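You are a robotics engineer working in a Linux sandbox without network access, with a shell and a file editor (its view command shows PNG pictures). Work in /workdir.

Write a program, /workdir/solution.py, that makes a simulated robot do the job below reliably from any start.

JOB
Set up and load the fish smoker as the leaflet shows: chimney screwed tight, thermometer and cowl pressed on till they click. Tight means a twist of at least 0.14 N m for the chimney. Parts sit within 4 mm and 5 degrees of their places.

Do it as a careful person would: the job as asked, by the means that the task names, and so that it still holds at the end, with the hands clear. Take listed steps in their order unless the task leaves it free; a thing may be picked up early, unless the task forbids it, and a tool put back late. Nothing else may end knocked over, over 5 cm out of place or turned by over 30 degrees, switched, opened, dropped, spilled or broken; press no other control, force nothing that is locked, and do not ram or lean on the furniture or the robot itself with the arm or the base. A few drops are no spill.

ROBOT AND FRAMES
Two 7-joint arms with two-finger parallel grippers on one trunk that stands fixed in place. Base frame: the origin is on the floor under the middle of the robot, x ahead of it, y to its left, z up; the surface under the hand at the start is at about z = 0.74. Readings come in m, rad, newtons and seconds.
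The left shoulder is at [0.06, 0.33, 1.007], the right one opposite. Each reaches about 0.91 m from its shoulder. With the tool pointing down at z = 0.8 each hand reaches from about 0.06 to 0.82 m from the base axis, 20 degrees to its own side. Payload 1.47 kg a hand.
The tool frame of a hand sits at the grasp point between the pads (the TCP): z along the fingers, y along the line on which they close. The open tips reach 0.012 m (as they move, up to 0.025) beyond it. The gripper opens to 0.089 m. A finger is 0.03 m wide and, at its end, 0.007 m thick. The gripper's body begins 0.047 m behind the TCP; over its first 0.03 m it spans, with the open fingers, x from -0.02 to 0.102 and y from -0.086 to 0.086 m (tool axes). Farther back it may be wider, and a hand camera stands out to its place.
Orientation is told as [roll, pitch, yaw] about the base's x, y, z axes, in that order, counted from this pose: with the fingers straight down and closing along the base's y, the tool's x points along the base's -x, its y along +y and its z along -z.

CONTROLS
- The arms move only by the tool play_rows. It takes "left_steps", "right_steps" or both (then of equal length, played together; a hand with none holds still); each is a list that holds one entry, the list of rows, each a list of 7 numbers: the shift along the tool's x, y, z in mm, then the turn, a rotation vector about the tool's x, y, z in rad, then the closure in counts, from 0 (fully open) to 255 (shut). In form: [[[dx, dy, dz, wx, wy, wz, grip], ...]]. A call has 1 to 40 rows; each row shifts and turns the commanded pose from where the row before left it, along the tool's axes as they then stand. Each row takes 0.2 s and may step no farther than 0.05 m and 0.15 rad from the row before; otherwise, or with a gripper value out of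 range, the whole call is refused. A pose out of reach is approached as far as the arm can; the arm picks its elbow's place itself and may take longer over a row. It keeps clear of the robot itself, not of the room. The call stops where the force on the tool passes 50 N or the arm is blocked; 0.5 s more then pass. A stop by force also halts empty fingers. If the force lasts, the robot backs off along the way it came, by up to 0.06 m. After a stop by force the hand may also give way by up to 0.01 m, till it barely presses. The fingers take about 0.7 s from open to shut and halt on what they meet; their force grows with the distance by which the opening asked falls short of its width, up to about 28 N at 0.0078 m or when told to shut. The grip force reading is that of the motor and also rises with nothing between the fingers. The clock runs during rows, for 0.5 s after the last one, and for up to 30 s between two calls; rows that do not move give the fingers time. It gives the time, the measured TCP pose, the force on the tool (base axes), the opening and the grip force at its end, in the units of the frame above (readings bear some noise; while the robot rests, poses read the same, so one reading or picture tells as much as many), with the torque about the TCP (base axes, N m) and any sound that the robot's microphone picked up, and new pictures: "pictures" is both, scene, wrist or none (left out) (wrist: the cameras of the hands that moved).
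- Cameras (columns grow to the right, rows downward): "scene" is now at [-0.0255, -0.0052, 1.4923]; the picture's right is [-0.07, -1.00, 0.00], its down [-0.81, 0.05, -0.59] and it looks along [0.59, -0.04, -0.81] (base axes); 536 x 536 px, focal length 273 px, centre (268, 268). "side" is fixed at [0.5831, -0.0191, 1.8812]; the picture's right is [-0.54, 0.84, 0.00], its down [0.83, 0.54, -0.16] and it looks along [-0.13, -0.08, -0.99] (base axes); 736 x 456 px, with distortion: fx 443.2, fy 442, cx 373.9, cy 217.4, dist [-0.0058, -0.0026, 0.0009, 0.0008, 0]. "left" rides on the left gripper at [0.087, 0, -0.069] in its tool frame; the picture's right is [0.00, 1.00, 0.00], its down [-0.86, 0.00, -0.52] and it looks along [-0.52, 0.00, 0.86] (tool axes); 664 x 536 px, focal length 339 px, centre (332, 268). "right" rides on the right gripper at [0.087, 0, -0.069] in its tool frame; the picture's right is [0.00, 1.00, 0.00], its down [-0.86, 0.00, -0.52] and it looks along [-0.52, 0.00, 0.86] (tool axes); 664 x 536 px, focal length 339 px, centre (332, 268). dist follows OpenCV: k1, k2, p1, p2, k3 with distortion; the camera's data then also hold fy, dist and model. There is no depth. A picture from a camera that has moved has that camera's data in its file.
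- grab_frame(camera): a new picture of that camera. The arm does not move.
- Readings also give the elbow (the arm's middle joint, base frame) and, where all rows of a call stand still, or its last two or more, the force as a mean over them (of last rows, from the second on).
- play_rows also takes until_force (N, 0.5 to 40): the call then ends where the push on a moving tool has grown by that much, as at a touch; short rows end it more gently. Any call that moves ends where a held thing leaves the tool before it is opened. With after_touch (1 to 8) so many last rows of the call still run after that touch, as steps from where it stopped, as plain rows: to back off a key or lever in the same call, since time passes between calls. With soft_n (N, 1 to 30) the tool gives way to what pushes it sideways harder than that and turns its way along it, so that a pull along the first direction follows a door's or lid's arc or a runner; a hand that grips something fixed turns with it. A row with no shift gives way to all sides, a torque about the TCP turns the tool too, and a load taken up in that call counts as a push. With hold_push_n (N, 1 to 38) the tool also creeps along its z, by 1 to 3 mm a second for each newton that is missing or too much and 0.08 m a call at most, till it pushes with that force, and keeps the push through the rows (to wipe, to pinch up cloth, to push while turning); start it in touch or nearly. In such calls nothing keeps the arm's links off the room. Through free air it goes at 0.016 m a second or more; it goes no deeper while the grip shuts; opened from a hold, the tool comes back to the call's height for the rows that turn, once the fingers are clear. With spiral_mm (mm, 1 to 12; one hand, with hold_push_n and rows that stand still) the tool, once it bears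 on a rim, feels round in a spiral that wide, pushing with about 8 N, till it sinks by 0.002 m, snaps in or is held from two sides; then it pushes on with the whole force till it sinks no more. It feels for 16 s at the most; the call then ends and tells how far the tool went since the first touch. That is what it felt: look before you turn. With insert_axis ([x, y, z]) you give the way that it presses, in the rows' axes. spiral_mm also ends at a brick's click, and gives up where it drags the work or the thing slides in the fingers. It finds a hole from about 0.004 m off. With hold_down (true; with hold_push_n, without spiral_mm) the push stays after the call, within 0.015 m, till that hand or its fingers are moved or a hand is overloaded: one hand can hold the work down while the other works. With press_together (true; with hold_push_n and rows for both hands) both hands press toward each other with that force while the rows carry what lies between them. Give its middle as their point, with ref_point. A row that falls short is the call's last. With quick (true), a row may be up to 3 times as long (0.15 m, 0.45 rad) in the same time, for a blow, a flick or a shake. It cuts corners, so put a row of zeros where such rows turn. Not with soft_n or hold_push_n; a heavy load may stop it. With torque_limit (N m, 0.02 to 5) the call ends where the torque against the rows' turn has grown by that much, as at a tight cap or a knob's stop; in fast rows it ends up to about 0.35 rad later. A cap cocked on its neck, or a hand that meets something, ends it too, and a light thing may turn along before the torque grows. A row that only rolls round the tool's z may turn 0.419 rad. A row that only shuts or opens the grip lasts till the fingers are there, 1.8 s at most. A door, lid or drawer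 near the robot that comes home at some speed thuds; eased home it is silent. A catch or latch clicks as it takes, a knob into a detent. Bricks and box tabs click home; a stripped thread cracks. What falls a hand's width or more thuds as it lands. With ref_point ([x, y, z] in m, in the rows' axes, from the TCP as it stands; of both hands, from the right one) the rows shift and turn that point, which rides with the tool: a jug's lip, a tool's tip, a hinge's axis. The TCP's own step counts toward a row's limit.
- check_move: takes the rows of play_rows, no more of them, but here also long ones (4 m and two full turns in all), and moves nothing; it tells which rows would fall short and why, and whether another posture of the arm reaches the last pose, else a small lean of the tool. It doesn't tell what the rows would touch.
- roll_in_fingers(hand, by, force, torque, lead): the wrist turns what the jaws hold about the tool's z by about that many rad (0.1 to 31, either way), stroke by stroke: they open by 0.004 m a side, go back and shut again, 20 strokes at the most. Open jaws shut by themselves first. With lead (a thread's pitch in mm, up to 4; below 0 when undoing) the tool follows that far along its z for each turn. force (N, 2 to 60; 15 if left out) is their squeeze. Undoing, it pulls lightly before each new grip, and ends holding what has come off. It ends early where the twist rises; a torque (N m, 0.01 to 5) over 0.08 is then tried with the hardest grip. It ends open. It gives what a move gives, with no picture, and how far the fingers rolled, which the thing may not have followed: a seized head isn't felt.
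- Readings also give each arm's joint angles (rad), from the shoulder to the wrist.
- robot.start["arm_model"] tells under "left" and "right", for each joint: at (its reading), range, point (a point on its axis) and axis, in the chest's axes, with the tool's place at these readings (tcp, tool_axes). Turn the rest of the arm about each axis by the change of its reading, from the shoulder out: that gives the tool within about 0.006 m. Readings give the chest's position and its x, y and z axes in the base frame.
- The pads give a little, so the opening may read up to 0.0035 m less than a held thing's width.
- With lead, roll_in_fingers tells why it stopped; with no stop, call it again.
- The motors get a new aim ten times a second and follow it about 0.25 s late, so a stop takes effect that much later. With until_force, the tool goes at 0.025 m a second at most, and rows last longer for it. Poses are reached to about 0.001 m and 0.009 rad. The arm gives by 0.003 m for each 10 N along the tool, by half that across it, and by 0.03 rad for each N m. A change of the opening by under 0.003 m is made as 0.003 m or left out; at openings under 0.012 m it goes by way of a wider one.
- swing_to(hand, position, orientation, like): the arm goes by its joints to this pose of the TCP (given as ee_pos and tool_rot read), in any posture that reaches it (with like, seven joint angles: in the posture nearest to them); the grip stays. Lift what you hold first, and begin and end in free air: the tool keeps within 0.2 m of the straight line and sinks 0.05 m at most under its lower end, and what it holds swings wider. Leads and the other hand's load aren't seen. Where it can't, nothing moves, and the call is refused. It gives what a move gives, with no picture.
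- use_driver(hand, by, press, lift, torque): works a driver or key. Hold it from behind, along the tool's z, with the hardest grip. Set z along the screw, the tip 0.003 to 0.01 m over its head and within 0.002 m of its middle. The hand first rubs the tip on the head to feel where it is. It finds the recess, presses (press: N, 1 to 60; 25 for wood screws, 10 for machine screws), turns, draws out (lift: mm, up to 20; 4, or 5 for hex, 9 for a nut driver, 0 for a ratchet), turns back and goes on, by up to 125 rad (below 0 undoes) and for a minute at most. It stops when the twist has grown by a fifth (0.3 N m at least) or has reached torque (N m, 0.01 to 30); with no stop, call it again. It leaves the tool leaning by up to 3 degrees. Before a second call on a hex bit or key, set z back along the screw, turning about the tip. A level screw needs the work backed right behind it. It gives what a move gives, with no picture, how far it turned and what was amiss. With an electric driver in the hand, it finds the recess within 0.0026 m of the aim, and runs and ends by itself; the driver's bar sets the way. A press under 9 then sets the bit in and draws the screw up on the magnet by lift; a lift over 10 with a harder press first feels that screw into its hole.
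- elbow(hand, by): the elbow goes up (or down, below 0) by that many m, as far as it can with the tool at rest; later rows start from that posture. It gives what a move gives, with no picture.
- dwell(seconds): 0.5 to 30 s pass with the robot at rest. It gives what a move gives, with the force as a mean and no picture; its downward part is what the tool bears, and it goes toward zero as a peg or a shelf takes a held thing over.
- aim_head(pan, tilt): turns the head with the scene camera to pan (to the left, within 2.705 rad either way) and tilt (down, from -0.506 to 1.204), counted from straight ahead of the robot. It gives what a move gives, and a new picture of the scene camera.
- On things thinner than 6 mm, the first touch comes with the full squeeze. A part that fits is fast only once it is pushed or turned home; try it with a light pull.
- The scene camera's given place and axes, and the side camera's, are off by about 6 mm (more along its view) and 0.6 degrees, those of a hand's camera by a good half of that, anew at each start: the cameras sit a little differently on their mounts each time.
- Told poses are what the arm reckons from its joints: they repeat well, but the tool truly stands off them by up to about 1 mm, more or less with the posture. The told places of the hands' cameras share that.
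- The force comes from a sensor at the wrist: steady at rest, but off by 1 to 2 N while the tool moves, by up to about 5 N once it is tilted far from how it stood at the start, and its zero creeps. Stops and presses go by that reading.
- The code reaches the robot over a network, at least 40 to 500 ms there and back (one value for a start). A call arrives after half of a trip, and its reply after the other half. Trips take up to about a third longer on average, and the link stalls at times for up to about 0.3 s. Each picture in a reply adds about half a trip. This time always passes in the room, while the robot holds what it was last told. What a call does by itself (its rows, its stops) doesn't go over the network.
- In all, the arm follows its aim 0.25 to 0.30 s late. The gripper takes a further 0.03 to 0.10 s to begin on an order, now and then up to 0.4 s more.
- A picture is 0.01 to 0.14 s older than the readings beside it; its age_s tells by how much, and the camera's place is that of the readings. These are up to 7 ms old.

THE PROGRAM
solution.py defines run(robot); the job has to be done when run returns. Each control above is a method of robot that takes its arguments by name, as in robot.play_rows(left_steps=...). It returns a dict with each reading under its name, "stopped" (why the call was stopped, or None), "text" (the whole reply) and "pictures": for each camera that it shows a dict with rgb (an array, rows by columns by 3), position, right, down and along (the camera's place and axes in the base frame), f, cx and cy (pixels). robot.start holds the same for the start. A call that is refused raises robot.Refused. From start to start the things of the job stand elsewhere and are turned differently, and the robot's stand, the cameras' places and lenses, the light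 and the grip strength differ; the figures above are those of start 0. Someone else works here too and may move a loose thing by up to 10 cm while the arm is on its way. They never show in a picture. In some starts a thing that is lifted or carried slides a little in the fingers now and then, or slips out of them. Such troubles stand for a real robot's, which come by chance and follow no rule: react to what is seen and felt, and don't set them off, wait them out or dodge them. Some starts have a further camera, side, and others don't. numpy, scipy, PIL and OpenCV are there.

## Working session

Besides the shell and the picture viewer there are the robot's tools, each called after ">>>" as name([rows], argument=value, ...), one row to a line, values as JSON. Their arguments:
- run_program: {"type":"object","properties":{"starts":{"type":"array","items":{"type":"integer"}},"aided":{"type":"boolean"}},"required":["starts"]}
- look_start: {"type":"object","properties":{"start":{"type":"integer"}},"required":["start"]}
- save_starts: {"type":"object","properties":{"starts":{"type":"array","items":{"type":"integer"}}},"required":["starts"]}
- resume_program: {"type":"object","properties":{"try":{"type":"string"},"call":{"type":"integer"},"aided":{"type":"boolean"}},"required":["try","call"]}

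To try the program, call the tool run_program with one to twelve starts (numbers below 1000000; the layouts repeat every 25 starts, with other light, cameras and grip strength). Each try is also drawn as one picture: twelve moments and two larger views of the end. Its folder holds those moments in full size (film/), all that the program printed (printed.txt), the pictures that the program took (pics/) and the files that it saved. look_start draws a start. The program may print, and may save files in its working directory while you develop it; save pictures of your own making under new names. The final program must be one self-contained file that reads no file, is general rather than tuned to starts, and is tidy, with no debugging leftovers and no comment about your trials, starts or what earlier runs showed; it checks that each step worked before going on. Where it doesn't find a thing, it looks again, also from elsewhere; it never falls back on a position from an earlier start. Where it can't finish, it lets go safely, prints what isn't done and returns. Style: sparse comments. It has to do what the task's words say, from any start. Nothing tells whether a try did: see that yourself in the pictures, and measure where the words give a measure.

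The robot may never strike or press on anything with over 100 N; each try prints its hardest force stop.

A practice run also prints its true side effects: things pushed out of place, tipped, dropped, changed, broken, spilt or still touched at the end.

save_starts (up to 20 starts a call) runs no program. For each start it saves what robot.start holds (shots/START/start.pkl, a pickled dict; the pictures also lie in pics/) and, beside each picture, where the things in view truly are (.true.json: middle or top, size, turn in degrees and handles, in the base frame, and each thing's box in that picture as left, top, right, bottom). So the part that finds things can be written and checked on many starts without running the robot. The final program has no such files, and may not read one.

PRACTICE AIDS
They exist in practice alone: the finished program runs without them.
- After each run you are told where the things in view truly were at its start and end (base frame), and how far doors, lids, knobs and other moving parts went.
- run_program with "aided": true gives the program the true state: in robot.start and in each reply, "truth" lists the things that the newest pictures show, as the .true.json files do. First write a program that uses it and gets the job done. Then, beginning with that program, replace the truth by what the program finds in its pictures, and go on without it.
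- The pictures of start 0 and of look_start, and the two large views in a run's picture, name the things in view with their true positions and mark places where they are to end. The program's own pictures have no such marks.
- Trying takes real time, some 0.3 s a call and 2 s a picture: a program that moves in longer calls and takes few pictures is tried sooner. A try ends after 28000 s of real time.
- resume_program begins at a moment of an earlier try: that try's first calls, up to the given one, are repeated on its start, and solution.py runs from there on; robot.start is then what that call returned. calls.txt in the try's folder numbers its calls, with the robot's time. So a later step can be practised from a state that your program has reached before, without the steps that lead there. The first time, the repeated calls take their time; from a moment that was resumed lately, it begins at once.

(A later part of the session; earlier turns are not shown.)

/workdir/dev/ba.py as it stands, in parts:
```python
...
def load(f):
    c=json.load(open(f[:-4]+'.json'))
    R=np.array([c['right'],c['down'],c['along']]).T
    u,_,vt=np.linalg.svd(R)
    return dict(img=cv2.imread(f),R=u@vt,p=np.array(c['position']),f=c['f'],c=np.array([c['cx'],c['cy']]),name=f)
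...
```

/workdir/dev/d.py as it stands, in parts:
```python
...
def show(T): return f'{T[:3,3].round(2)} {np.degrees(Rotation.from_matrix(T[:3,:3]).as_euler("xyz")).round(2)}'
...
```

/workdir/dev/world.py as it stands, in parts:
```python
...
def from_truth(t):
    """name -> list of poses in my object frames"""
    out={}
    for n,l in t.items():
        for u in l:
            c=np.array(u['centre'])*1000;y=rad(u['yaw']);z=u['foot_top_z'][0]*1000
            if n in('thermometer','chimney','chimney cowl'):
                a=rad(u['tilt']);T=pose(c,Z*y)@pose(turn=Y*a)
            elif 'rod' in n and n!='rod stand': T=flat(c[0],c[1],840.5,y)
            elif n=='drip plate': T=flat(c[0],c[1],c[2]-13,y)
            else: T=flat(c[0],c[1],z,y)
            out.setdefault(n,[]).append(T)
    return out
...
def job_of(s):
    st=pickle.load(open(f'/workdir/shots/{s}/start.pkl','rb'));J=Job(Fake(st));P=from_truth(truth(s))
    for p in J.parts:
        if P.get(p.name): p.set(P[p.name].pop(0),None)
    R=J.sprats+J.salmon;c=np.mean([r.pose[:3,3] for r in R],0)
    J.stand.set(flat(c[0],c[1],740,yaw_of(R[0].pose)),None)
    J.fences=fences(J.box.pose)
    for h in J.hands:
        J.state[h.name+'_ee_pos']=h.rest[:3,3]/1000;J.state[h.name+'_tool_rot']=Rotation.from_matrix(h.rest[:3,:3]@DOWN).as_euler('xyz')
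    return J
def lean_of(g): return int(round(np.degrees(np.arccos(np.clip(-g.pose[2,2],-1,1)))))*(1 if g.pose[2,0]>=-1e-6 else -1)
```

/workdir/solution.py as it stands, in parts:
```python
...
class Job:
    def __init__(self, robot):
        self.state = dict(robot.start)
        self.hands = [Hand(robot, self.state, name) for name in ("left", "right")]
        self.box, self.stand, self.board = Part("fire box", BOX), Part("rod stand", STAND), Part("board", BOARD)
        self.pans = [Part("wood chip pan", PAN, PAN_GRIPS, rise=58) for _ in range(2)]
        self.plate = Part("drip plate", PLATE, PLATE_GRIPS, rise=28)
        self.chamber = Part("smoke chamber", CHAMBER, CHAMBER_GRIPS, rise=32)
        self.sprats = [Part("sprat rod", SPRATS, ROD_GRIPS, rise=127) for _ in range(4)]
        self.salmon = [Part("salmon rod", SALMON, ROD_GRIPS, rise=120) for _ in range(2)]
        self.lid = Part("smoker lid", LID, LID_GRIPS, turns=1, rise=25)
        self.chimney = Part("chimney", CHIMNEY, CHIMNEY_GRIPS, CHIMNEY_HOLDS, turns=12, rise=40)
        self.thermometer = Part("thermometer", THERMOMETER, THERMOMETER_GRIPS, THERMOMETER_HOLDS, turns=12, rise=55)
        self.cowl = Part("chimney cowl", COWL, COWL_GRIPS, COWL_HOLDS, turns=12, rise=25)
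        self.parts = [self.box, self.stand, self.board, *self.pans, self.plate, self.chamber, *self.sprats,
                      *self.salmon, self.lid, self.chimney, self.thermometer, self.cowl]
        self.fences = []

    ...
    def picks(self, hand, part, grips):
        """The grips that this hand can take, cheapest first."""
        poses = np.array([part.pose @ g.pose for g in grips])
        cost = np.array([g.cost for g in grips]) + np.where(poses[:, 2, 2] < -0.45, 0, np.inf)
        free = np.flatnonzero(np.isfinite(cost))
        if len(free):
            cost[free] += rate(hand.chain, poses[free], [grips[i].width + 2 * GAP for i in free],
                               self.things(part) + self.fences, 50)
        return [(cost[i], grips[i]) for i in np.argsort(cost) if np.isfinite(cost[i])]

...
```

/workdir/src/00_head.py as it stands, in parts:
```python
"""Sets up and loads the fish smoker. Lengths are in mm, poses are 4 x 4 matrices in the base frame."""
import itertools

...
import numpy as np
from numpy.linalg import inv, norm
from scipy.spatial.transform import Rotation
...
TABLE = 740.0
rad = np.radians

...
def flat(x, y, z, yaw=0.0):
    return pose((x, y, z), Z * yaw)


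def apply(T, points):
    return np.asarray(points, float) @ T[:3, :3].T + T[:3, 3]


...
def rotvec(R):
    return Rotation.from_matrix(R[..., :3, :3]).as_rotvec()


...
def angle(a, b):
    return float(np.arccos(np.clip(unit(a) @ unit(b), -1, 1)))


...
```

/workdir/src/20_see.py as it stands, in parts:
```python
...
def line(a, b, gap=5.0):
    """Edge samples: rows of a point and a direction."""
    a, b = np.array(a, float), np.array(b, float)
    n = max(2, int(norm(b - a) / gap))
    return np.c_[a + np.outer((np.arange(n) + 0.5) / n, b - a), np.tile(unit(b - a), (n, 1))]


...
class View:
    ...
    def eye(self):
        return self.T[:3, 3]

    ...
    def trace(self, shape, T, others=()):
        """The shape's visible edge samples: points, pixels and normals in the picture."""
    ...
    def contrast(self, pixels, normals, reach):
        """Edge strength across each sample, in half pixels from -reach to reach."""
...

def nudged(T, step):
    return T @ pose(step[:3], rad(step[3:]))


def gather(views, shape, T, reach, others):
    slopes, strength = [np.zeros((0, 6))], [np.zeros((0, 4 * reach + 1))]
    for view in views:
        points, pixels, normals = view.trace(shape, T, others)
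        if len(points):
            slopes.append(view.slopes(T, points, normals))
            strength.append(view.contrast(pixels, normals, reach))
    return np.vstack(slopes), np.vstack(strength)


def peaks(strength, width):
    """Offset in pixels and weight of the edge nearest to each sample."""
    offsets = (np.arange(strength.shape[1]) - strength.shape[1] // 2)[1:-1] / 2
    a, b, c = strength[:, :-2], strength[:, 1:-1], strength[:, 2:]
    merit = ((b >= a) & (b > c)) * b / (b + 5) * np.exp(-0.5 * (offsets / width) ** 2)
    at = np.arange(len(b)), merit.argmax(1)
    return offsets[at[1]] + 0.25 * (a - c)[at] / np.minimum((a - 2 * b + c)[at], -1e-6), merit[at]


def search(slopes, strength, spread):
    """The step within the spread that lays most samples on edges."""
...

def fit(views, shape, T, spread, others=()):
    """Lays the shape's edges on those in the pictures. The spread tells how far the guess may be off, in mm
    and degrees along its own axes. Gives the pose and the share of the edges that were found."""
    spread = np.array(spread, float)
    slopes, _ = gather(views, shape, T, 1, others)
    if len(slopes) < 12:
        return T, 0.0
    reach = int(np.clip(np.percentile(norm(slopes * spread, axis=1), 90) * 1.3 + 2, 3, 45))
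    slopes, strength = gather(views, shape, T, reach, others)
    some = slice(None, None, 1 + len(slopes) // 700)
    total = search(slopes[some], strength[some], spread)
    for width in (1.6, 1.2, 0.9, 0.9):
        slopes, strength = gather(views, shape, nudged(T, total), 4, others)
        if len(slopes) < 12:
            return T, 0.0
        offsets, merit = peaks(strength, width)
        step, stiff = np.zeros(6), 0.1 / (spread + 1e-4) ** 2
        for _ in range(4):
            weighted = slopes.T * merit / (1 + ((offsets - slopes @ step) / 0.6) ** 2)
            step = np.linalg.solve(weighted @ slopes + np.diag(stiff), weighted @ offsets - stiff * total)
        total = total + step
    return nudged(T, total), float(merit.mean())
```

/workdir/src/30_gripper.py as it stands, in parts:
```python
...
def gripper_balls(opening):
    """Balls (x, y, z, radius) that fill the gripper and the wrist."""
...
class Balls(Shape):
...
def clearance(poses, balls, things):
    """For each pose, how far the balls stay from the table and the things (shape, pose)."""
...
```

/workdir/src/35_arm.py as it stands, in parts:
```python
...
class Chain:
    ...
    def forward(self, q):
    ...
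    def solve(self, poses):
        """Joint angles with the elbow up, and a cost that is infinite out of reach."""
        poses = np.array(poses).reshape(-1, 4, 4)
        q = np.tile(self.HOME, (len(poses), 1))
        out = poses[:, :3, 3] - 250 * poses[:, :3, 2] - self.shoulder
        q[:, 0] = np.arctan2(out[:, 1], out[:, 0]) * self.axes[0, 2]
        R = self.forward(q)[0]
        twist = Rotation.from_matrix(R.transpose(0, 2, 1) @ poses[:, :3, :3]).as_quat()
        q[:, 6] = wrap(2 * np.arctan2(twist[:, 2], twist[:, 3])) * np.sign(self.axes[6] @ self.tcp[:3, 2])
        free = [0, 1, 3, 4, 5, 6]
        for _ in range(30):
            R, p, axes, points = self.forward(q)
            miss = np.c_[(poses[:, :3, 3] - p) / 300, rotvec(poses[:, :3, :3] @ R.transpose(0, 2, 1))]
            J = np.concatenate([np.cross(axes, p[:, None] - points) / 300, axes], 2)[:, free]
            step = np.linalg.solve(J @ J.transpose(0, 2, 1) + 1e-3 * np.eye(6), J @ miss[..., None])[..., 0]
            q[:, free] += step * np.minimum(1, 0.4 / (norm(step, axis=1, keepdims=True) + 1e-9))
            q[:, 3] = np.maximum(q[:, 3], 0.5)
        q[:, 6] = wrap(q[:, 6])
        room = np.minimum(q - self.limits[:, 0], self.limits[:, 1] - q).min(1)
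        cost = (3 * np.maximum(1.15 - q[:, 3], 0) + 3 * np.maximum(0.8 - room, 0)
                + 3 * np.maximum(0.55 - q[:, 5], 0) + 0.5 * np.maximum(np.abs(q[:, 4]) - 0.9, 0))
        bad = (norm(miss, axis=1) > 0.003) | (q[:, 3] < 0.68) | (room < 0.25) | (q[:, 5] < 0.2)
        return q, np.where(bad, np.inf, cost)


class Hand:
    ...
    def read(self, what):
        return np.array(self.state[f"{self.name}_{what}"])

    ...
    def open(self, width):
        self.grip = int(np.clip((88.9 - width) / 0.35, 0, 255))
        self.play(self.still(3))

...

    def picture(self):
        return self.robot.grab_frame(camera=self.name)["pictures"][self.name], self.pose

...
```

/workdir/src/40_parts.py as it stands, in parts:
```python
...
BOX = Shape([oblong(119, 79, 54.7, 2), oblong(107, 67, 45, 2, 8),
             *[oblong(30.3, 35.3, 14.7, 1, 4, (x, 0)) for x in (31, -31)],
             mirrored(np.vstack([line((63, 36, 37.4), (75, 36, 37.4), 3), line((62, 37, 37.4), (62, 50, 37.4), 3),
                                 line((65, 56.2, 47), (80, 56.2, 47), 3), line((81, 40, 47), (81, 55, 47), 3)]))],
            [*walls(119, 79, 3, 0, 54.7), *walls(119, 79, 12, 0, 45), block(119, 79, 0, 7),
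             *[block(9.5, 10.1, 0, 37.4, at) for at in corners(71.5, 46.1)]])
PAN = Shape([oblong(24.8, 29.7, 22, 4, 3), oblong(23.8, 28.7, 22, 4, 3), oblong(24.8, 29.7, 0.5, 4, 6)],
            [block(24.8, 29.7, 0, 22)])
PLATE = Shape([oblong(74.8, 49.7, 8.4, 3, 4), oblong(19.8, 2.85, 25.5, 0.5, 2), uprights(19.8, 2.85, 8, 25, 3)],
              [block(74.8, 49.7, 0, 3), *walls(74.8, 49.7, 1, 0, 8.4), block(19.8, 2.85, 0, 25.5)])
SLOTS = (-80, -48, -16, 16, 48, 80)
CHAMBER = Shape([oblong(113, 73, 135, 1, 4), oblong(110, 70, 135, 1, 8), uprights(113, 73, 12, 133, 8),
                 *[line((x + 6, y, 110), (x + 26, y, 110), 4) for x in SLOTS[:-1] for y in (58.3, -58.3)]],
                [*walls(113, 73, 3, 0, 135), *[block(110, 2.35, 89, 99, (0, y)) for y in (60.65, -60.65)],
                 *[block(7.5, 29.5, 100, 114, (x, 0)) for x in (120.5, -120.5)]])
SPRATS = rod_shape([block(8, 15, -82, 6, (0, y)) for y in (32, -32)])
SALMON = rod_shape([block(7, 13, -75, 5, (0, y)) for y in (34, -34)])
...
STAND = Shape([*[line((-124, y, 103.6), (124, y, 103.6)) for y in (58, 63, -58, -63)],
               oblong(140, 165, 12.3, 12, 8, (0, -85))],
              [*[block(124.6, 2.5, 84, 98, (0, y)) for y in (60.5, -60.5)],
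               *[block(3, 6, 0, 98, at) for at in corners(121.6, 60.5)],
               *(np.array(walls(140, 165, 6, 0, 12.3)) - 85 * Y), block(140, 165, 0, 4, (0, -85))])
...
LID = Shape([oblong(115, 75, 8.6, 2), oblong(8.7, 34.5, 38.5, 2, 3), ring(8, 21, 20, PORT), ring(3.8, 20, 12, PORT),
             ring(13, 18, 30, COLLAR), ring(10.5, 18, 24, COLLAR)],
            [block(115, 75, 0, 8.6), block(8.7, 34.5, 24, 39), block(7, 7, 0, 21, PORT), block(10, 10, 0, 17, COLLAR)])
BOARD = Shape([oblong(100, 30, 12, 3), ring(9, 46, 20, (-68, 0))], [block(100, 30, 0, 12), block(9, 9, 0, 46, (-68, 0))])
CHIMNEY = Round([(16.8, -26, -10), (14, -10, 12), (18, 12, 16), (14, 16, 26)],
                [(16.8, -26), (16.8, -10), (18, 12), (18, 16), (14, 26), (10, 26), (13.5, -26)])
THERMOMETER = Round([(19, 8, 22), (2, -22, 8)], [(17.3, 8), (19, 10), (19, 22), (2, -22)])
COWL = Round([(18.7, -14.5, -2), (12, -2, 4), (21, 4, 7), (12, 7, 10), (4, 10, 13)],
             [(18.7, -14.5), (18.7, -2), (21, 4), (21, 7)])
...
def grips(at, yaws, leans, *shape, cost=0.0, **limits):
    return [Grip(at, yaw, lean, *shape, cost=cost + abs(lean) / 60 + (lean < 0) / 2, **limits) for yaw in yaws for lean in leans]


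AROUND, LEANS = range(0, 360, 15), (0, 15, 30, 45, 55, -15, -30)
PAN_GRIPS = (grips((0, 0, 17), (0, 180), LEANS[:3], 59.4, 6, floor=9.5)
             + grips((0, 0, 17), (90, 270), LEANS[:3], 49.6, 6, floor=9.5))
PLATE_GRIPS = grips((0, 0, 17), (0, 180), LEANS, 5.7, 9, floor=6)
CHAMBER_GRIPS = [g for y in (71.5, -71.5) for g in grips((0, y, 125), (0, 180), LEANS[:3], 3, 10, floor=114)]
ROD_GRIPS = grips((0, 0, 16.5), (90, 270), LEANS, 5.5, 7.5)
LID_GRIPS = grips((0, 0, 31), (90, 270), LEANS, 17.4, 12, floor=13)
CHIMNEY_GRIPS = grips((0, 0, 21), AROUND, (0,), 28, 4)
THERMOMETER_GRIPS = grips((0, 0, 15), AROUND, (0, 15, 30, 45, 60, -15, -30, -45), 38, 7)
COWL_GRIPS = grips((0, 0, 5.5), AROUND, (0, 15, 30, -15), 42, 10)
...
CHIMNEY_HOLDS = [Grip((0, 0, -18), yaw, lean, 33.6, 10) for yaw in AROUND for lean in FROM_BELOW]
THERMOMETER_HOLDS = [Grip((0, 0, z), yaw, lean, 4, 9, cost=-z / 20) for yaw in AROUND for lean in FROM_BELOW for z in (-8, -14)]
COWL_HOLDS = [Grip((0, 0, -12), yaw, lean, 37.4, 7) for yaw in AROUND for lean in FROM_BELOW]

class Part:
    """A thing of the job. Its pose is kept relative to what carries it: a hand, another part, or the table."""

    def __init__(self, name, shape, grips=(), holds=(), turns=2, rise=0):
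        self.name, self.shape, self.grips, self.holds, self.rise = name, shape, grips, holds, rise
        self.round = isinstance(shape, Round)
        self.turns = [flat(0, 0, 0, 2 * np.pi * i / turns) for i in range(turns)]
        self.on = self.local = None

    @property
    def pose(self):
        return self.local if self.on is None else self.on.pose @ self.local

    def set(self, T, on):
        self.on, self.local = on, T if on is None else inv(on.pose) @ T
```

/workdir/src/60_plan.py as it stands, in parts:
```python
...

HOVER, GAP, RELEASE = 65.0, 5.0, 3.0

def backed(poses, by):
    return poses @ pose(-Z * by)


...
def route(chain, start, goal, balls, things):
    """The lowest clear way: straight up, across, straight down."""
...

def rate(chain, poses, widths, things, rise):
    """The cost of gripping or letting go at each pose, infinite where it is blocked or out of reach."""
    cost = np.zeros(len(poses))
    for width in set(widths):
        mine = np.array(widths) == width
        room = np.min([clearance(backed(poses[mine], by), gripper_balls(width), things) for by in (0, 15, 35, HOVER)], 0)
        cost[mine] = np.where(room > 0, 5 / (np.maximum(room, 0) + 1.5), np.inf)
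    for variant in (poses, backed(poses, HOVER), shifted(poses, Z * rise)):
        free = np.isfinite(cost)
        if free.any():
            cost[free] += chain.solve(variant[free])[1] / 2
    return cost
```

```bash
cd /workdir; python - <<'E'
p='/workdir/src/35_arm.py';s=open(p).read()
s=s.replace("(q[:, 3] < 0.68) | (room < 0.25) | (q[:, 5] < 0.2)","(q[:, 3] < 0.62) | (room < 0.25) | (q[:, 5] < 0.08)")
s=s.replace('''    def picture(self):''','''    def twisted(self):
        """Whether the arm has drifted from the posture that the plans count on."""
        q = np.array([self.read("joint angles"), self.chain.solve(self.pose)[0][0]])
        elbows = self.chain.forward(q)[3][:, 3]
        return norm(elbows[0] - elbows[1]) > 110 or abs(q[0, 6] - q[1, 6]) > 1.5

    def picture(self):''')
open(p,'w').write(s)
p='/workdir/src/40_parts.py';s=open(p).read()
s=s.replace("(0, 15, 30, 45, 55, -15, -30)","(0, 15, 25, 35, 45, 55, -15, -30)")
i=s.index("class Part:")
s=s[:i]+'''class Part:
    """A thing of the job. Its pose is kept relative to what carries it: a hand, another part, or the table."""

    def __init__(self, name, shape, grips=(), holds=(), turns=2, rise=0, slants=(0,), play=(1, 1, 1)):
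        self.name, self.shape, self.grips, self.holds = name, shape, grips, holds
        self.round = isinstance(shape, Round)
        self.turns = [flat(0, 0, 0, 2 * np.pi * i / turns) for i in range(turns)]
        self.entries = [pose((x, 0, rise)) for x in slants]
        self.on = self.local = self.base = self.place = None

    @property
    def pose(self):
        return self.local if self.on is None else self.on.pose @ self.local

    @property
    def seat(self):
        return self.base.pose @ self.place

    def set(self, T, on):
        self.on, self.local = on, T if on is None else inv(on.pose) @ T

    def balls(self, T):
        skin = self.shape.skin()
        return np.c_[apply(T, skin[:, :3]), skin[:, 3]]

    def misfit(self):
        """How far the part is from its seat, in mm and degrees."""
        off = inv(self.seat) @ self.pose
        turn = angle(off[:3, 2], Z) if self.round else min(norm(rotvec(off @ T)) for T in self.turns)
        return norm(off[:3, 3]), np.degrees(turn)
'''
s=s.replace(", play=(1, 1, 1))",")")
open(p,'w').write(s)
p='/workdir/src/60_plan.py';s=open(p).read()
s=s.replace("HOVER, GAP, RELEASE = 65.0, 5.0, 3.0","HOVER, NEAR, GAP, RELEASE = 65.0, 15.0, 5.0, 3.0")
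i=s.index("def rate(")
s=s[:i]+'''def rate(chain, poses, widths, things):
    """The cost of gripping or letting go at each pose, infinite where it is blocked or out of reach."""
    cost = np.zeros(len(poses))
    for width in set(widths):
        mine = np.array(widths) == width
        room = np.min([clearance(backed(poses[mine], by), gripper_balls(width), things) for by in (0, 15, 35, HOVER)], 0)
        cost[mine] = np.where(room > 0, 5 / (np.maximum(room, 0) + 1.5), np.inf)
    free = np.isfinite(cost)
    if free.any():
        cost[free] += chain.solve(np.vstack([poses[free], backed(poses[free], HOVER)]))[1].reshape(2, -1).mean(0)
    return cost
'''
open(p,'w').write(s)
E
cat > src/70_job.py <<'E'


# ---------------------------------------------------------------- the scene and the plans

class Scene:
    def __init__(self, robot):
        self.state = dict(robot.start)
        self.hands = [Hand(robot, self.state, name) for name in ("left", "right")]
        self.box, self.stand, self.board = Part("fire box", BOX), Part("rod stand", STAND), Part("board", BOARD)
        self.pans = [Part("wood chip pan", PAN, PAN_GRIPS, rise=60) for _ in range(2)]
        self.plate = Part("drip plate", PLATE, PLATE_GRIPS, rise=35)
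        self.chamber = Part("smoke chamber", CHAMBER, CHAMBER_GRIPS, rise=45)
        slants = (0, 45, -45, 90, -90)
        self.sprats = [Part("sprat rod", SPRATS, ROD_GRIPS, rise=127, slants=slants) for _ in range(4)]
        self.salmon = [Part("salmon rod", SALMON, ROD_GRIPS, rise=120, slants=slants) for _ in range(2)]
        self.lid = Part("smoker lid", LID, LID_GRIPS, turns=1, rise=50)
        self.chimney = Part("chimney", CHIMNEY, CHIMNEY_GRIPS, CHIMNEY_HOLDS, turns=12, rise=40)
        self.thermometer = Part("thermometer", THERMOMETER, THERMOMETER_GRIPS, THERMOMETER_HOLDS, turns=12, rise=55)
        self.cowl = Part("chimney cowl", COWL, COWL_GRIPS, COWL_HOLDS, turns=12, rise=30)
        self.parts = [self.box, self.stand, self.board, *self.pans, self.plate, self.chamber, *self.sprats,
                      *self.salmon, self.lid, self.chimney, self.thermometer, self.cowl]
        self.fences = []

    def other(self, hand):
        return self.hands[hand is self.hands[0]]

    def things(self, *but):
        return [(p.shape, p.pose) for p in self.parts if p.local is not None and p not in but]

    def obstacles(self, *but):
        return self.things(*but) + self.fences

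    def way(self, hand, start, goal, opening, load=None, held=None):
        other = self.other(hand)
        balls = np.vstack([gripper_balls(opening), load.balls(held)]) if load else gripper_balls(opening)
        return route(hand.chain, start, goal, balls, self.obstacles(load) + [(Balls(gripper_balls(89)), other.rest)])

    def picks(self, hand, part, grips):
        """The grips that this hand can take, cheapest first."""
        poses = np.array([part.pose @ g.pose for g in grips])
        cost = np.array([g.cost for g in grips]) + np.where(poses[:, 2, 2] < -0.45, 0, np.inf)
        free = np.flatnonzero(np.isfinite(cost))
        if len(free):
            cost[free] += rate(hand.chain, poses[free], [grips[i].width + 2 * GAP for i in free], self.obstacles(part))
        return [(cost[i], grips[i]) for i in np.argsort(cost) if np.isfinite(cost[i])]

    def entries(self, part):
        """The poses above the seat from which the part slides in freely."""
        skin, things = part.balls(np.eye(4)), self.things(part)
        lines = [[part.seat @ pose(s * T[:3, 3] + (1 - s) * NEAR * Z) for s in np.linspace(0, 1, 12)] for T in part.entries]
        return [lines[0][-1]] + [line[-1] for line in lines[1:] if clearance(line, skin, things).min() > 0.5]

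    def puts(self, hand, part, grips):
        """The ways to seat the part with these grips: cost, grip, turn in the seat, and entry pose."""
        ways = list(itertools.product(grips, part.turns))
        poses = np.array([part.seat @ turn @ grip.pose for grip, turn in ways])
        cost = rate(hand.chain, poses, [grip.width + 2 * RELEASE for grip, _ in ways], self.obstacles(part))
        entries = self.entries(part)
        ways = [(c + 0.7 * (entry is not entries[0]), grip, turn, entry)
                for c, (grip, turn) in zip(cost, ways) if np.isfinite(c) for entry in entries]
        reach = hand.chain.solve([entry @ turn @ grip.pose for _, grip, turn, entry in ways])[1] if ways else []
        return sorted([(way[0] + c / 2, *way[1:]) for way, c in zip(ways, reach) if np.isfinite(c)], key=first)

    def plan(self, part):
        """The cheapest way to take the part to its seat: cost, hand and grip."""
        options = []
        for hand in self.hands:
            picks = {grip: cost for cost, grip in self.picks(hand, part, part.grips)[:24]}
            if picks:
                options += [(cost + picks[grip], hand, grip, entry @ turn @ grip.pose)
                            for cost, grip, turn, entry in self.puts(hand, part, picks)]
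        for cost, hand, grip, goal in sorted(options, key=first)[:12]:
            if self.way(hand, part.pose @ grip.pose, goal, grip.width, part, inv(grip.pose)):
                return cost, hand, grip
        return np.inf, None, None

    def share(self, parts, base, places):
        """Gives each part one of the places; gives the parts with the hardest one first."""
        costs = np.zeros((len(parts), len(places)))
        for (i, part), (j, place) in itertools.product(enumerate(parts), enumerate(places)):
            part.base, part.place = base, place
            costs[i, j] = min(self.plan(part)[0], 100)
        rows, columns = linear_sum_assignment(costs ** 2)
        for i, j in zip(rows, columns):
            parts[i].place = places[j]
        return [parts[i] for i in np.argsort(-costs[rows, columns])]
E
sed -i 's/^from numpy.linalg import inv, norm/from numpy.linalg import inv, norm\nfrom scipy.optimize import linear_sum_assignment/; s/^import itertools/import itertools\nfrom operator import itemgetter/; s/^rad = np.radians/rad, first = np.radians, itemgetter(0)/' src/00_head.py
cd dev; sed -i 's/J=Job(Fake/J=Scene(Fake/' world.py; cat > t2.py <<'E'
from world import *
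for s in map(int,sys.argv[1:]):
    J=job_of(s);t0=time.time();out=[]
    def do(part,base=None,seat=None):
        if base: part.base,part.place=base,seat
        c,h,g=J.plan(part)
        out.append(f'{part.name.split()[-1][:4]}:'+(f'{h.name[0]}{lean_of(g)}({c:.1f})' if h else 'XXXX'));part.set(part.seat,part.base)
    for p in J.share(J.pans,J.box,[flat(31,0,7),flat(-31,0,7)]): do(p)
    do(J.plate,J.box,flat(0,0,37.4));do(J.chamber,J.box,flat(0,0,45))
    for R,ix in((J.sprats,(0,2,3,5)),(J.salmon,(1,4))):
        for r in J.share(R,J.chamber,[flat(SLOTS[i],0,101.5) for i in ix]): do(r)
    print(s,' '.join(out),round(time.time()-t0),flush=True)
E
export OMP_NUM_THREADS=1; (python t2.py $(seq 0 12) > /tmp/o1 2>&1 & python t2.py $(seq 13 24) > /tmp/o2 2>&1; wait); cat /tmp/o1 /tmp/o2
```

```text
0 pan:r0(1.0) pan:r0(1.1) plat:l-15(1.6) cham:r0(0.1) rod:r25(1.2) rod:l0(0.7) rod:l15(0.6) rod:l15(0.7) rod:r15(0.9) rod:l0(0.9) 6
1 pan:r15(1.0) pan:r0(1.1) plat:r0(0.7) cham:r0(0.1) rod:XXXX rod:r45(1.4) rod:r35(1.4) rod:r25(1.0) rod:r15(2.0) rod:r15(0.7) 6
2 pan:l15(1.4) pan:r0(1.1) plat:r0(0.6) cham:r0(0.1) rod:l15(1.4) rod:r25(1.2) rod:r25(1.3) rod:r15(0.8) rod:r15(0.9) rod:r15(0.7) 6
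3 pan:r15(1.4) pan:r0(1.1) plat:r15(1.1) cham:r0(0.1) rod:r35(2.0) rod:l25(1.5) rod:r25(1.3) rod:r25(1.3) rod:r15(1.0) rod:r15(0.7) 5
4 pan:l25(1.4) pan:r0(1.1) plat:l0(0.9) cham:r0(0.1) rod:l15(1.2) rod:l15(0.7) rod:l15(0.6) rod:l15(0.9) rod:l15(0.9) rod:l15(0.8) 4
5 pan:r15(1.5) pan:l0(1.1) plat:l0(0.6) cham:r0(0.1) rod:l25(1.6) rod:l15(0.8) rod:l15(0.7) rod:l15(0.7) rod:l15(1.2) rod:l15(0.8) 5
6 pan:r15(1.1) pan:r0(1.1) plat:r0(0.6) cham:r0(0.1) rod:r15(0.8) rod:r25(0.8) rod:l15(0.9) rod:l0(0.5) rod:l15(0.9) rod:r0(0.6) 6
7 pan:r15(1.2) pan:r0(1.1) plat:r25(1.0) cham:r0(0.1) rod:l35(2.8) rod:r35(2.6) rod:l25(2.4) rod:l25(1.4) rod:r25(1.6) rod:l25(1.3) 5
8 pan:r15(1.0) pan:r0(0.8) plat:l15(1.0) cham:r0(0.1) rod:l25(2.8) rod:l25(1.3) rod:l15(1.3) rod:l15(0.7) rod:l25(1.8) rod:l15(0.8) 5
9 pan:l0(1.2) pan:r0(1.1) plat:l0(0.8) cham:r0(0.1) rod:l25(2.1) rod:l15(0.9) rod:l0(0.8) rod:l15(0.7) rod:r15(1.2) rod:l15(0.7) 6
10 pan:r0(0.9) pan:r0(1.1) plat:r15(0.9) cham:r0(0.1) rod:l15(0.9) rod:l15(0.6) rod:l0(0.6) rod:l0(0.6) rod:l15(0.9) rod:l0(0.6) 6
11 pan:r0(1.0) pan:XXXX plat:r0(0.6) cham:r0(0.1) rod:r15(0.9) rod:l0(0.9) rod:l15(0.8) rod:l15(0.8) rod:r15(0.9) rod:r0(0.8) 5
12 pan:r15(1.1) pan:r0(0.7) plat:r0(0.6) cham:r0(0.1) rod:r15(0.8) rod:l15(0.7) rod:l15(0.9) rod:l0(0.5) rod:r0(0.9) rod:l0(0.5) 5
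13 pan:r15(1.0) pan:r0(1.1) plat:l15(1.1) cham:r0(0.1) rod:l25(1.6) rod:l15(0.8) rod:l15(0.7) rod:l15(0.7) rod:l15(1.2) rod:l15(0.9) 5
14 pan:r15(1.1) pan:r0(1.1) plat:r0(0.8) cham:r0(0.1) rod:r35(2.0) rod:l25(1.9) rod:r25(1.5) rod:l15(1.2) rod:r15(1.4) rod:r25(0.9) 6
15 pan:r15(1.2) pan:r0(1.1) plat:l25(1.1) cham:r0(0.1) rod:r35(2.7) rod:l25(1.9) rod:l25(1.7) rod:l15(0.9) rod:r25(1.8) rod:l25(0.9) 6
16 pan:r0(1.4) pan:r0(1.1) plat:r0(0.6) cham:r0(0.1) rod:r25(1.9) rod:l25(1.5) rod:r15(1.1) rod:r25(1.2) rod:r15(1.2) rod:r15(0.7) 7
17 pan:r15(1.1) pan:r0(1.1) plat:r0(1.3) cham:r0(0.1) rod:r35(2.3) rod:l25(2.2) rod:r25(1.8) rod:l25(1.4) rod:r15(1.2) rod:r25(1.0) 6
18 pan:r15(1.1) pan:r0(1.1) plat:r0(0.6) cham:r0(0.1) rod:l35(2.9) rod:l35(2.3) rod:r35(2.3) rod:r25(1.6) rod:r25(1.2) rod:r25(1.2) 6
19 pan:r15(1.0) pan:r0(1.1) plat:r15(1.4) cham:r0(0.1) rod:l35(3.1) rod:l25(1.7) rod:r45(1.7) rod:l25(1.4) rod:l35(2.1) rod:r25(0.9) 6
20 pan:r15(1.1) pan:r0(1.1) plat:l15(1.1) cham:r0(0.1) rod:l25(1.9) rod:l15(1.2) rod:l15(1.0) rod:l15(0.7) rod:r25(1.4) rod:l15(0.7) 6
21 pan:l0(1.5) pan:r0(1.1) plat:r15(1.6) cham:r0(0.1) rod:l15(1.0) rod:l15(0.7) rod:r15(0.8) rod:r25(0.9) rod:r15(0.9) rod:r0(0.5) 7
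22 pan:r0(0.8) pan:r0(1.1) plat:l0(1.5) cham:r0(0.1) rod:l15(1.9) rod:l15(0.7) rod:l0(0.7) rod:l15(0.7) rod:l15(1.2) rod:l0(1.0) 5
23 pan:r0(0.9) pan:XXXX plat:r0(0.6) cham:r0(0.1) rod:r15(0.9) rod:l0(0.6) rod:l0(0.5) rod:l0(0.5) rod:r0(0.6) rod:l0(0.5) 5
24 pan:r0(1.3) pan:XXXX plat:l0(0.9) cham:r0(0.1) rod:l15(1.0) rod:l15(0.6) rod:l0(0.8) rod:l0(0.5) rod:l15(0.9) rod:l0(0.8) 4
```

```bash
cd /workdir; python - <<'E'
p='/workdir/src/20_see.py';s=open(p).read()
i=s.index("def nudged(")
j=s.index("def peaks(")
s=s[:i]+'''def nudged(T, step):
    return T @ pose(step[:3], rad(step[3:]))


def gather(views, shape, T, pivot, reach, others):
    slopes, strength = [np.zeros((0, 6))], [np.zeros((0, 4 * reach + 1))]
    for view in views:
        points, pixels, normals = view.trace(shape, T @ inv(pivot), others)
        if len(points):
            slopes.append(view.slopes(T, apply(inv(pivot), points), normals))
            strength.append(view.contrast(pixels, normals, reach))
    return np.vstack(slopes), np.vstack(strength)


'''+s[j:]
i=s.index("def fit(")
s=s[:i]+'''def fit(views, shape, T, spread, others=(), pivot=np.eye(4)):
    """Lays the shape's edges on those in the pictures. The spread tells how far the guess may be off, in mm
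    and degrees along the axes of the pivot. Gives the pose and the share of the edges that were found."""
    spread, start = np.array(spread, float), T @ pivot
    slopes, _ = gather(views, shape, start, pivot, 1, others)
    if len(slopes) < 12:
        return T, 0.0
    reach = int(np.clip(np.percentile(norm(slopes * spread, axis=1), 90) * 1.3 + 2, 3, 45))
    slopes, strength = gather(views, shape, start, pivot, reach, others)
    some = slice(None, None, 1 + len(slopes) // 700)
    total = search(slopes[some], strength[some], spread)
    for width in (1.6, 1.2, 0.9, 0.9):
        slopes, strength = gather(views, shape, nudged(start, total), pivot, 4, others)
        if len(slopes) < 12:
            return T, 0.0
        offsets, merit = peaks(strength, width)
        step, stiff = np.zeros(6), 0.1 / (spread + 1e-4) ** 2
        for _ in range(4):
            weighted = slopes.T * merit / (1 + ((offsets - slopes @ step) / 0.6) ** 2)
            step = np.linalg.solve(weighted @ slopes + np.diag(stiff), weighted @ offsets - stiff * total)
        total = total + step
    return nudged(start, total) @ inv(pivot), float(merit.mean())
'''
open(p,'w').write(s)
p='/workdir/src/60_plan.py';s=open(p).read()
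s=s.replace("HOVER, NEAR, GAP, RELEASE = 65.0, 15.0, 5.0, 3.0","HOVER, CLEAR, NEAR, GAP, RELEASE = 65.0, 42.0, 15.0, 5.0, 3.0")
s=s.replace("def rate(chain, poses, widths, things):","def rate(chain, poses, widths, things, back):").replace("(0, 15, 35, HOVER)","(0, 15, 30, back)").replace("backed(poses[free], HOVER)","backed(poses[free], back)")
open(p,'w').write(s)
p='/workdir/src/70_job.py';s=open(p).read()
s=s.replace("""            cost[free] += rate(hand.chain, poses[free], [grips[i].width + 2 * GAP for i in free], self.obstacles(part))""","""            widths = [grips[i].width + 2 * GAP for i in free]
            cost[free] += rate(hand.chain, poses[free], widths, self.obstacles(part), HOVER)""")
s=s.replace("for grip, _ in ways], self.obstacles(part))","for grip, _ in ways], self.obstacles(part), CLEAR)")
i=s.index("    def share(")
s=s[:i]+'''    def share(self, parts, base, places):
        """Gives each part one of the places, and sorts them so that none stands in the way of a later one."""
        costs = np.zeros((len(parts), len(places)))
        for (i, part), (j, place) in itertools.product(enumerate(parts), enumerate(places)):
            part.base, part.place = base, place
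            costs[i, j] = min(self.plan(part)[0], 100)
        for i, j in zip(*linear_sum_assignment(costs ** 2)):
            parts[i].place = places[j]
        stood = {part: (part.pose, part.on) for part in parts}

        def cost_as_last(last):
            for part in parts:
                part.set(*stood[part] if part is last else (part.seat, base))
            return self.plan(last)[0]

        order = sorted(parts, key=cost_as_last, reverse=True)
        for part in parts:
            part.set(*stood[part])
        return order
'''
open(p,'w').write(s)
E
cd dev; export OMP_NUM_THREADS=1; (python t2.py 0 1 7 8 9 11 12 > /tmp/o1 2>&1 & python t2.py 15 18 19 21 23 24 > /tmp/o2 2>&1; wait); cat /tmp/o1 /tmp/o2
```

```text
0 pan:r0(1.0) pan:r0(1.1) plat:l-15(1.6) cham:r0(0.1) rod:r25(1.2) rod:l15(0.6) rod:l15(0.7) rod:l0(0.6) rod:l0(0.9) rod:r15(0.8) 7
1 pan:r15(1.0) pan:r0(1.1) plat:r0(0.7) cham:r0(0.1) rod:XXXX rod:r45(1.4) rod:r35(1.4) rod:r25(1.0) rod:r15(1.8) rod:r15(0.7) 7
7 pan:r15(1.2) pan:r0(1.1) plat:r25(1.0) cham:r0(0.1) rod:l35(2.8) rod:r35(2.7) rod:l25(2.4) rod:l25(1.4) rod:r25(1.6) rod:l25(1.3) 7
8 pan:r15(1.0) pan:r0(0.8) plat:l15(1.0) cham:r0(0.1) rod:l25(2.8) rod:l25(1.3) rod:l15(1.3) rod:l15(0.7) rod:l25(1.8) rod:l15(0.8) 7
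9 pan:l0(1.2) pan:r0(1.1) plat:l0(0.8) cham:r0(0.1) rod:l25(2.1) rod:l15(0.9) rod:l15(0.9) rod:l0(0.7) rod:r15(1.2) rod:l15(0.7) 7
11 pan:r0(0.9) pan:r0(1.1) plat:r0(0.6) cham:r0(0.1) rod:r15(0.9) rod:l15(0.8) rod:l15(0.9) rod:l0(0.7) rod:r0(0.8) rod:r15(0.7) 7
12 pan:r15(1.1) pan:r0(0.7) plat:r0(0.6) cham:r0(0.1) rod:l15(0.7) rod:r15(0.8) rod:l15(0.9) rod:l0(0.5) rod:r0(0.9) rod:l0(0.5) 7
15 pan:l15(1.2) pan:r0(1.1) plat:l25(1.1) cham:r0(0.1) rod:r35(2.7) rod:l25(1.9) rod:l25(1.7) rod:l15(0.9) rod:r25(1.9) rod:l25(0.9) 9
18 pan:r15(1.1) pan:r0(1.1) plat:r0(0.6) cham:r0(0.1) rod:l45(3.0) rod:l35(2.3) rod:r35(2.4) rod:r25(1.7) rod:r25(1.2) rod:r25(1.0) 8
19 pan:r15(1.0) pan:r0(1.1) plat:r15(1.4) cham:r0(0.1) rod:l35(3.2) rod:l25(1.7) rod:r45(1.6) rod:l25(1.4) rod:l35(2.1) rod:r25(0.9) 8
21 pan:l0(1.5) pan:r0(1.1) plat:l-15(1.7) cham:r0(0.1) rod:l15(1.0) rod:r25(1.1) rod:r15(0.8) rod:l15(0.7) rod:r15(0.9) rod:r0(0.5) 8
23 pan:r0(0.9) pan:r0(1.1) plat:r0(0.6) cham:r0(0.1) rod:l15(0.9) rod:l0(0.5) rod:l0(0.5) rod:l0(0.5) rod:r0(0.6) rod:l0(0.5) 7
24 pan:r0(1.3) pan:XXXX plat:l0(0.9) cham:r0(0.1) rod:l15(1.0) rod:l15(0.6) rod:l0(0.8) rod:l0(0.5) rod:l0(0.8) rod:l15(0.7) 5
```

```bash
cd /workdir/dev; cat > t3.py <<'E'
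from world import *
J=job_of(1);J.chamber.set(J.box.pose@flat(0,0,45),J.box)
r=sorted(J.sprats,key=lambda r:r.pose[1,3])[0];r.base=J.chamber;r.place=flat(80,0,101.5);h=J.hands[1]
print(show(r.seat),len(J.entries(r)))
for g in r.grips:
    T=r.seat@g.pose
    print(lean_of(g),h.chain.solve([T,backed(T,CLEAR)]+[e@g.pose for e in J.entries(r)])[0][:,[3,6]].T.ravel(),clearance([T,backed(T,CLEAR)],gripper_balls(12),J.things(r)),clearance([T,backed(T,CLEAR)],gripper_balls(12),J.fences))
J=job_of(24)
for p in J.pans:
    print(show(p.pose))
    for g in p.grips:
        T=p.pose@g.pose
        print(g.width,lean_of(g),[(q.name,clearance([T],gripper_balls(g.width+10),[(q.shape,q.pose)])[0].round(1)) for q in J.parts if q is not p and q.local is not None and clearance([T],gripper_balls(g.width+10),[(q.shape,q.pose)])[0]<3])
E
python t3.py
```

```text
[ 734.78 -191.11  886.5 ] [ 0.  0. 10.] 3
0 [ 0.84  0.6   0.5   0.79  1.21 -1.54 -1.54 -1.54 -1.54 -1.54] [13.   25.16] [155.23 197.23]
15 [ 0.84  0.62  0.5   0.82  1.22 -1.68 -1.66 -1.49 -1.64 -1.67] [13.   22.05] [152.12 192.69]
25 [ 0.81  0.56  0.5   0.84  1.23 -1.77 -1.72 -1.52 -1.7  -1.76] [12.67 19.51] [150.3  188.36]
35 [ 0.76  0.5   0.5   0.86  1.23 -1.83 -1.76 -1.56 -1.76 -1.84] [ 9.27 17.24] [148.74 183.14]
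45 [ 0.69  0.5   0.5   0.87  1.24 -1.88 -1.78 -1.59 -1.81 -1.91] [ 6.23 14.62] [147.49 177.19]
55 [ 0.56  0.5   0.5   0.88  1.24 -1.9  -1.84 -1.62 -1.86 -1.98] [-1.6  10.04] [146.6  170.69]
-15 [ 0.78  0.5   0.5   0.76  1.19 -1.41 -1.45 -2.03 -1.45 -1.41] [13.   22.05] [152.12 192.69]
-30 [ 0.65  0.5   0.5   0.72  1.16 -1.32 -1.38 -1.71 -1.38 -1.29] [10.99 18.3 ] [149.48 185.85]
0 [0.84 0.61 0.5  0.79 1.21 1.6  1.6  1.6  1.6  1.6 ] [13.   25.16] [155.23 197.23]
15 [0.78 0.5  0.5  0.76 1.19 1.73 1.7  1.12 1.69 1.73] [13.   22.05] [152.12 192.69]
25 [0.7  0.5  0.5  0.73 1.17 1.8  1.74 1.36 1.74 1.81] [12.67 19.51] [150.3  188.36]
35 [0.57 0.5  0.5  0.71 1.16 1.83 1.79 1.46 1.78 1.88] [ 9.27 17.24] [148.74 183.14]
45 [0.5  0.5  0.5  0.7  1.14 1.83 1.78 1.49 1.81 1.94] [ 6.23 14.62] [147.49 177.19]
55 [0.5  0.5  0.5  0.69 1.13 1.87 1.7  1.5  1.84 1.98] [-1.6  10.04] [146.6  170.69]
-15 [0.84 0.62 0.5  0.82 1.23 1.46 1.48 1.65 1.51 1.47] [13.   22.05] [152.12 192.69]
-30 [0.79 0.51 0.5  0.85 1.23 1.34 1.4  1.6  1.41 1.34] [10.99 18.3 ] [149.48 185.85]
[449. 152. 744.] [0. 0. 7.]
59.4 0 [('thermometer', np.float64(-10.7))]
59.4 15 [('thermometer', np.float64(-7.7))]
59.4 25 [('thermometer', np.float64(-5.3))]
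59.4 0 [('thermometer', np.float64(-10.7))]
59.4 15 [('thermometer', np.float64(-10.9))]
59.4 25 [('thermometer', np.float64(-10.5))]
49.6 0 []
49.6 15 []
49.6 25 []
49.6 0 []
49.6 15 []
49.6 25 []
[523. 177. 744.] [  0.   0. -90.]
59.4 0 [('rod stand', np.float64(-8.0)), ('salmon rod', np.float64(-2.0)), ('salmon rod', np.float64(1.0))]
59.4 15 [('rod stand', np.float64(-8.0)), ('salmon rod', np.float64(-6.0))]
59.4 25 [('rod stand', np.float64(-8.0)), ('salmon rod', np.float64(-7.0))]
59.4 0 [('rod stand', np.float64(-8.0)), ('salmon rod', np.float64(-2.0)), ('salmon rod', np.float64(1.0))]
59.4 15 [('rod stand', np.float64(-8.0)), ('salmon rod', np.float64(-7.3))]
59.4 25 [('rod stand', np.float64(-8.0)), ('salmon rod', np.float64(-7.9))]
49.6 0 [('salmon rod', np.float64(-2.2)), ('salmon rod', np.float64(-0.4))]
49.6 15 []
49.6 25 []
49.6 0 []
49.6 15 [('salmon rod', np.float64(1.4)), ('salmon rod', np.float64(2.5))]
49.6 25 [('rod stand', np.float64(0.3)), ('salmon rod', np.float64(-10.2)), ('salmon rod', np.float64(-8.1))]
```

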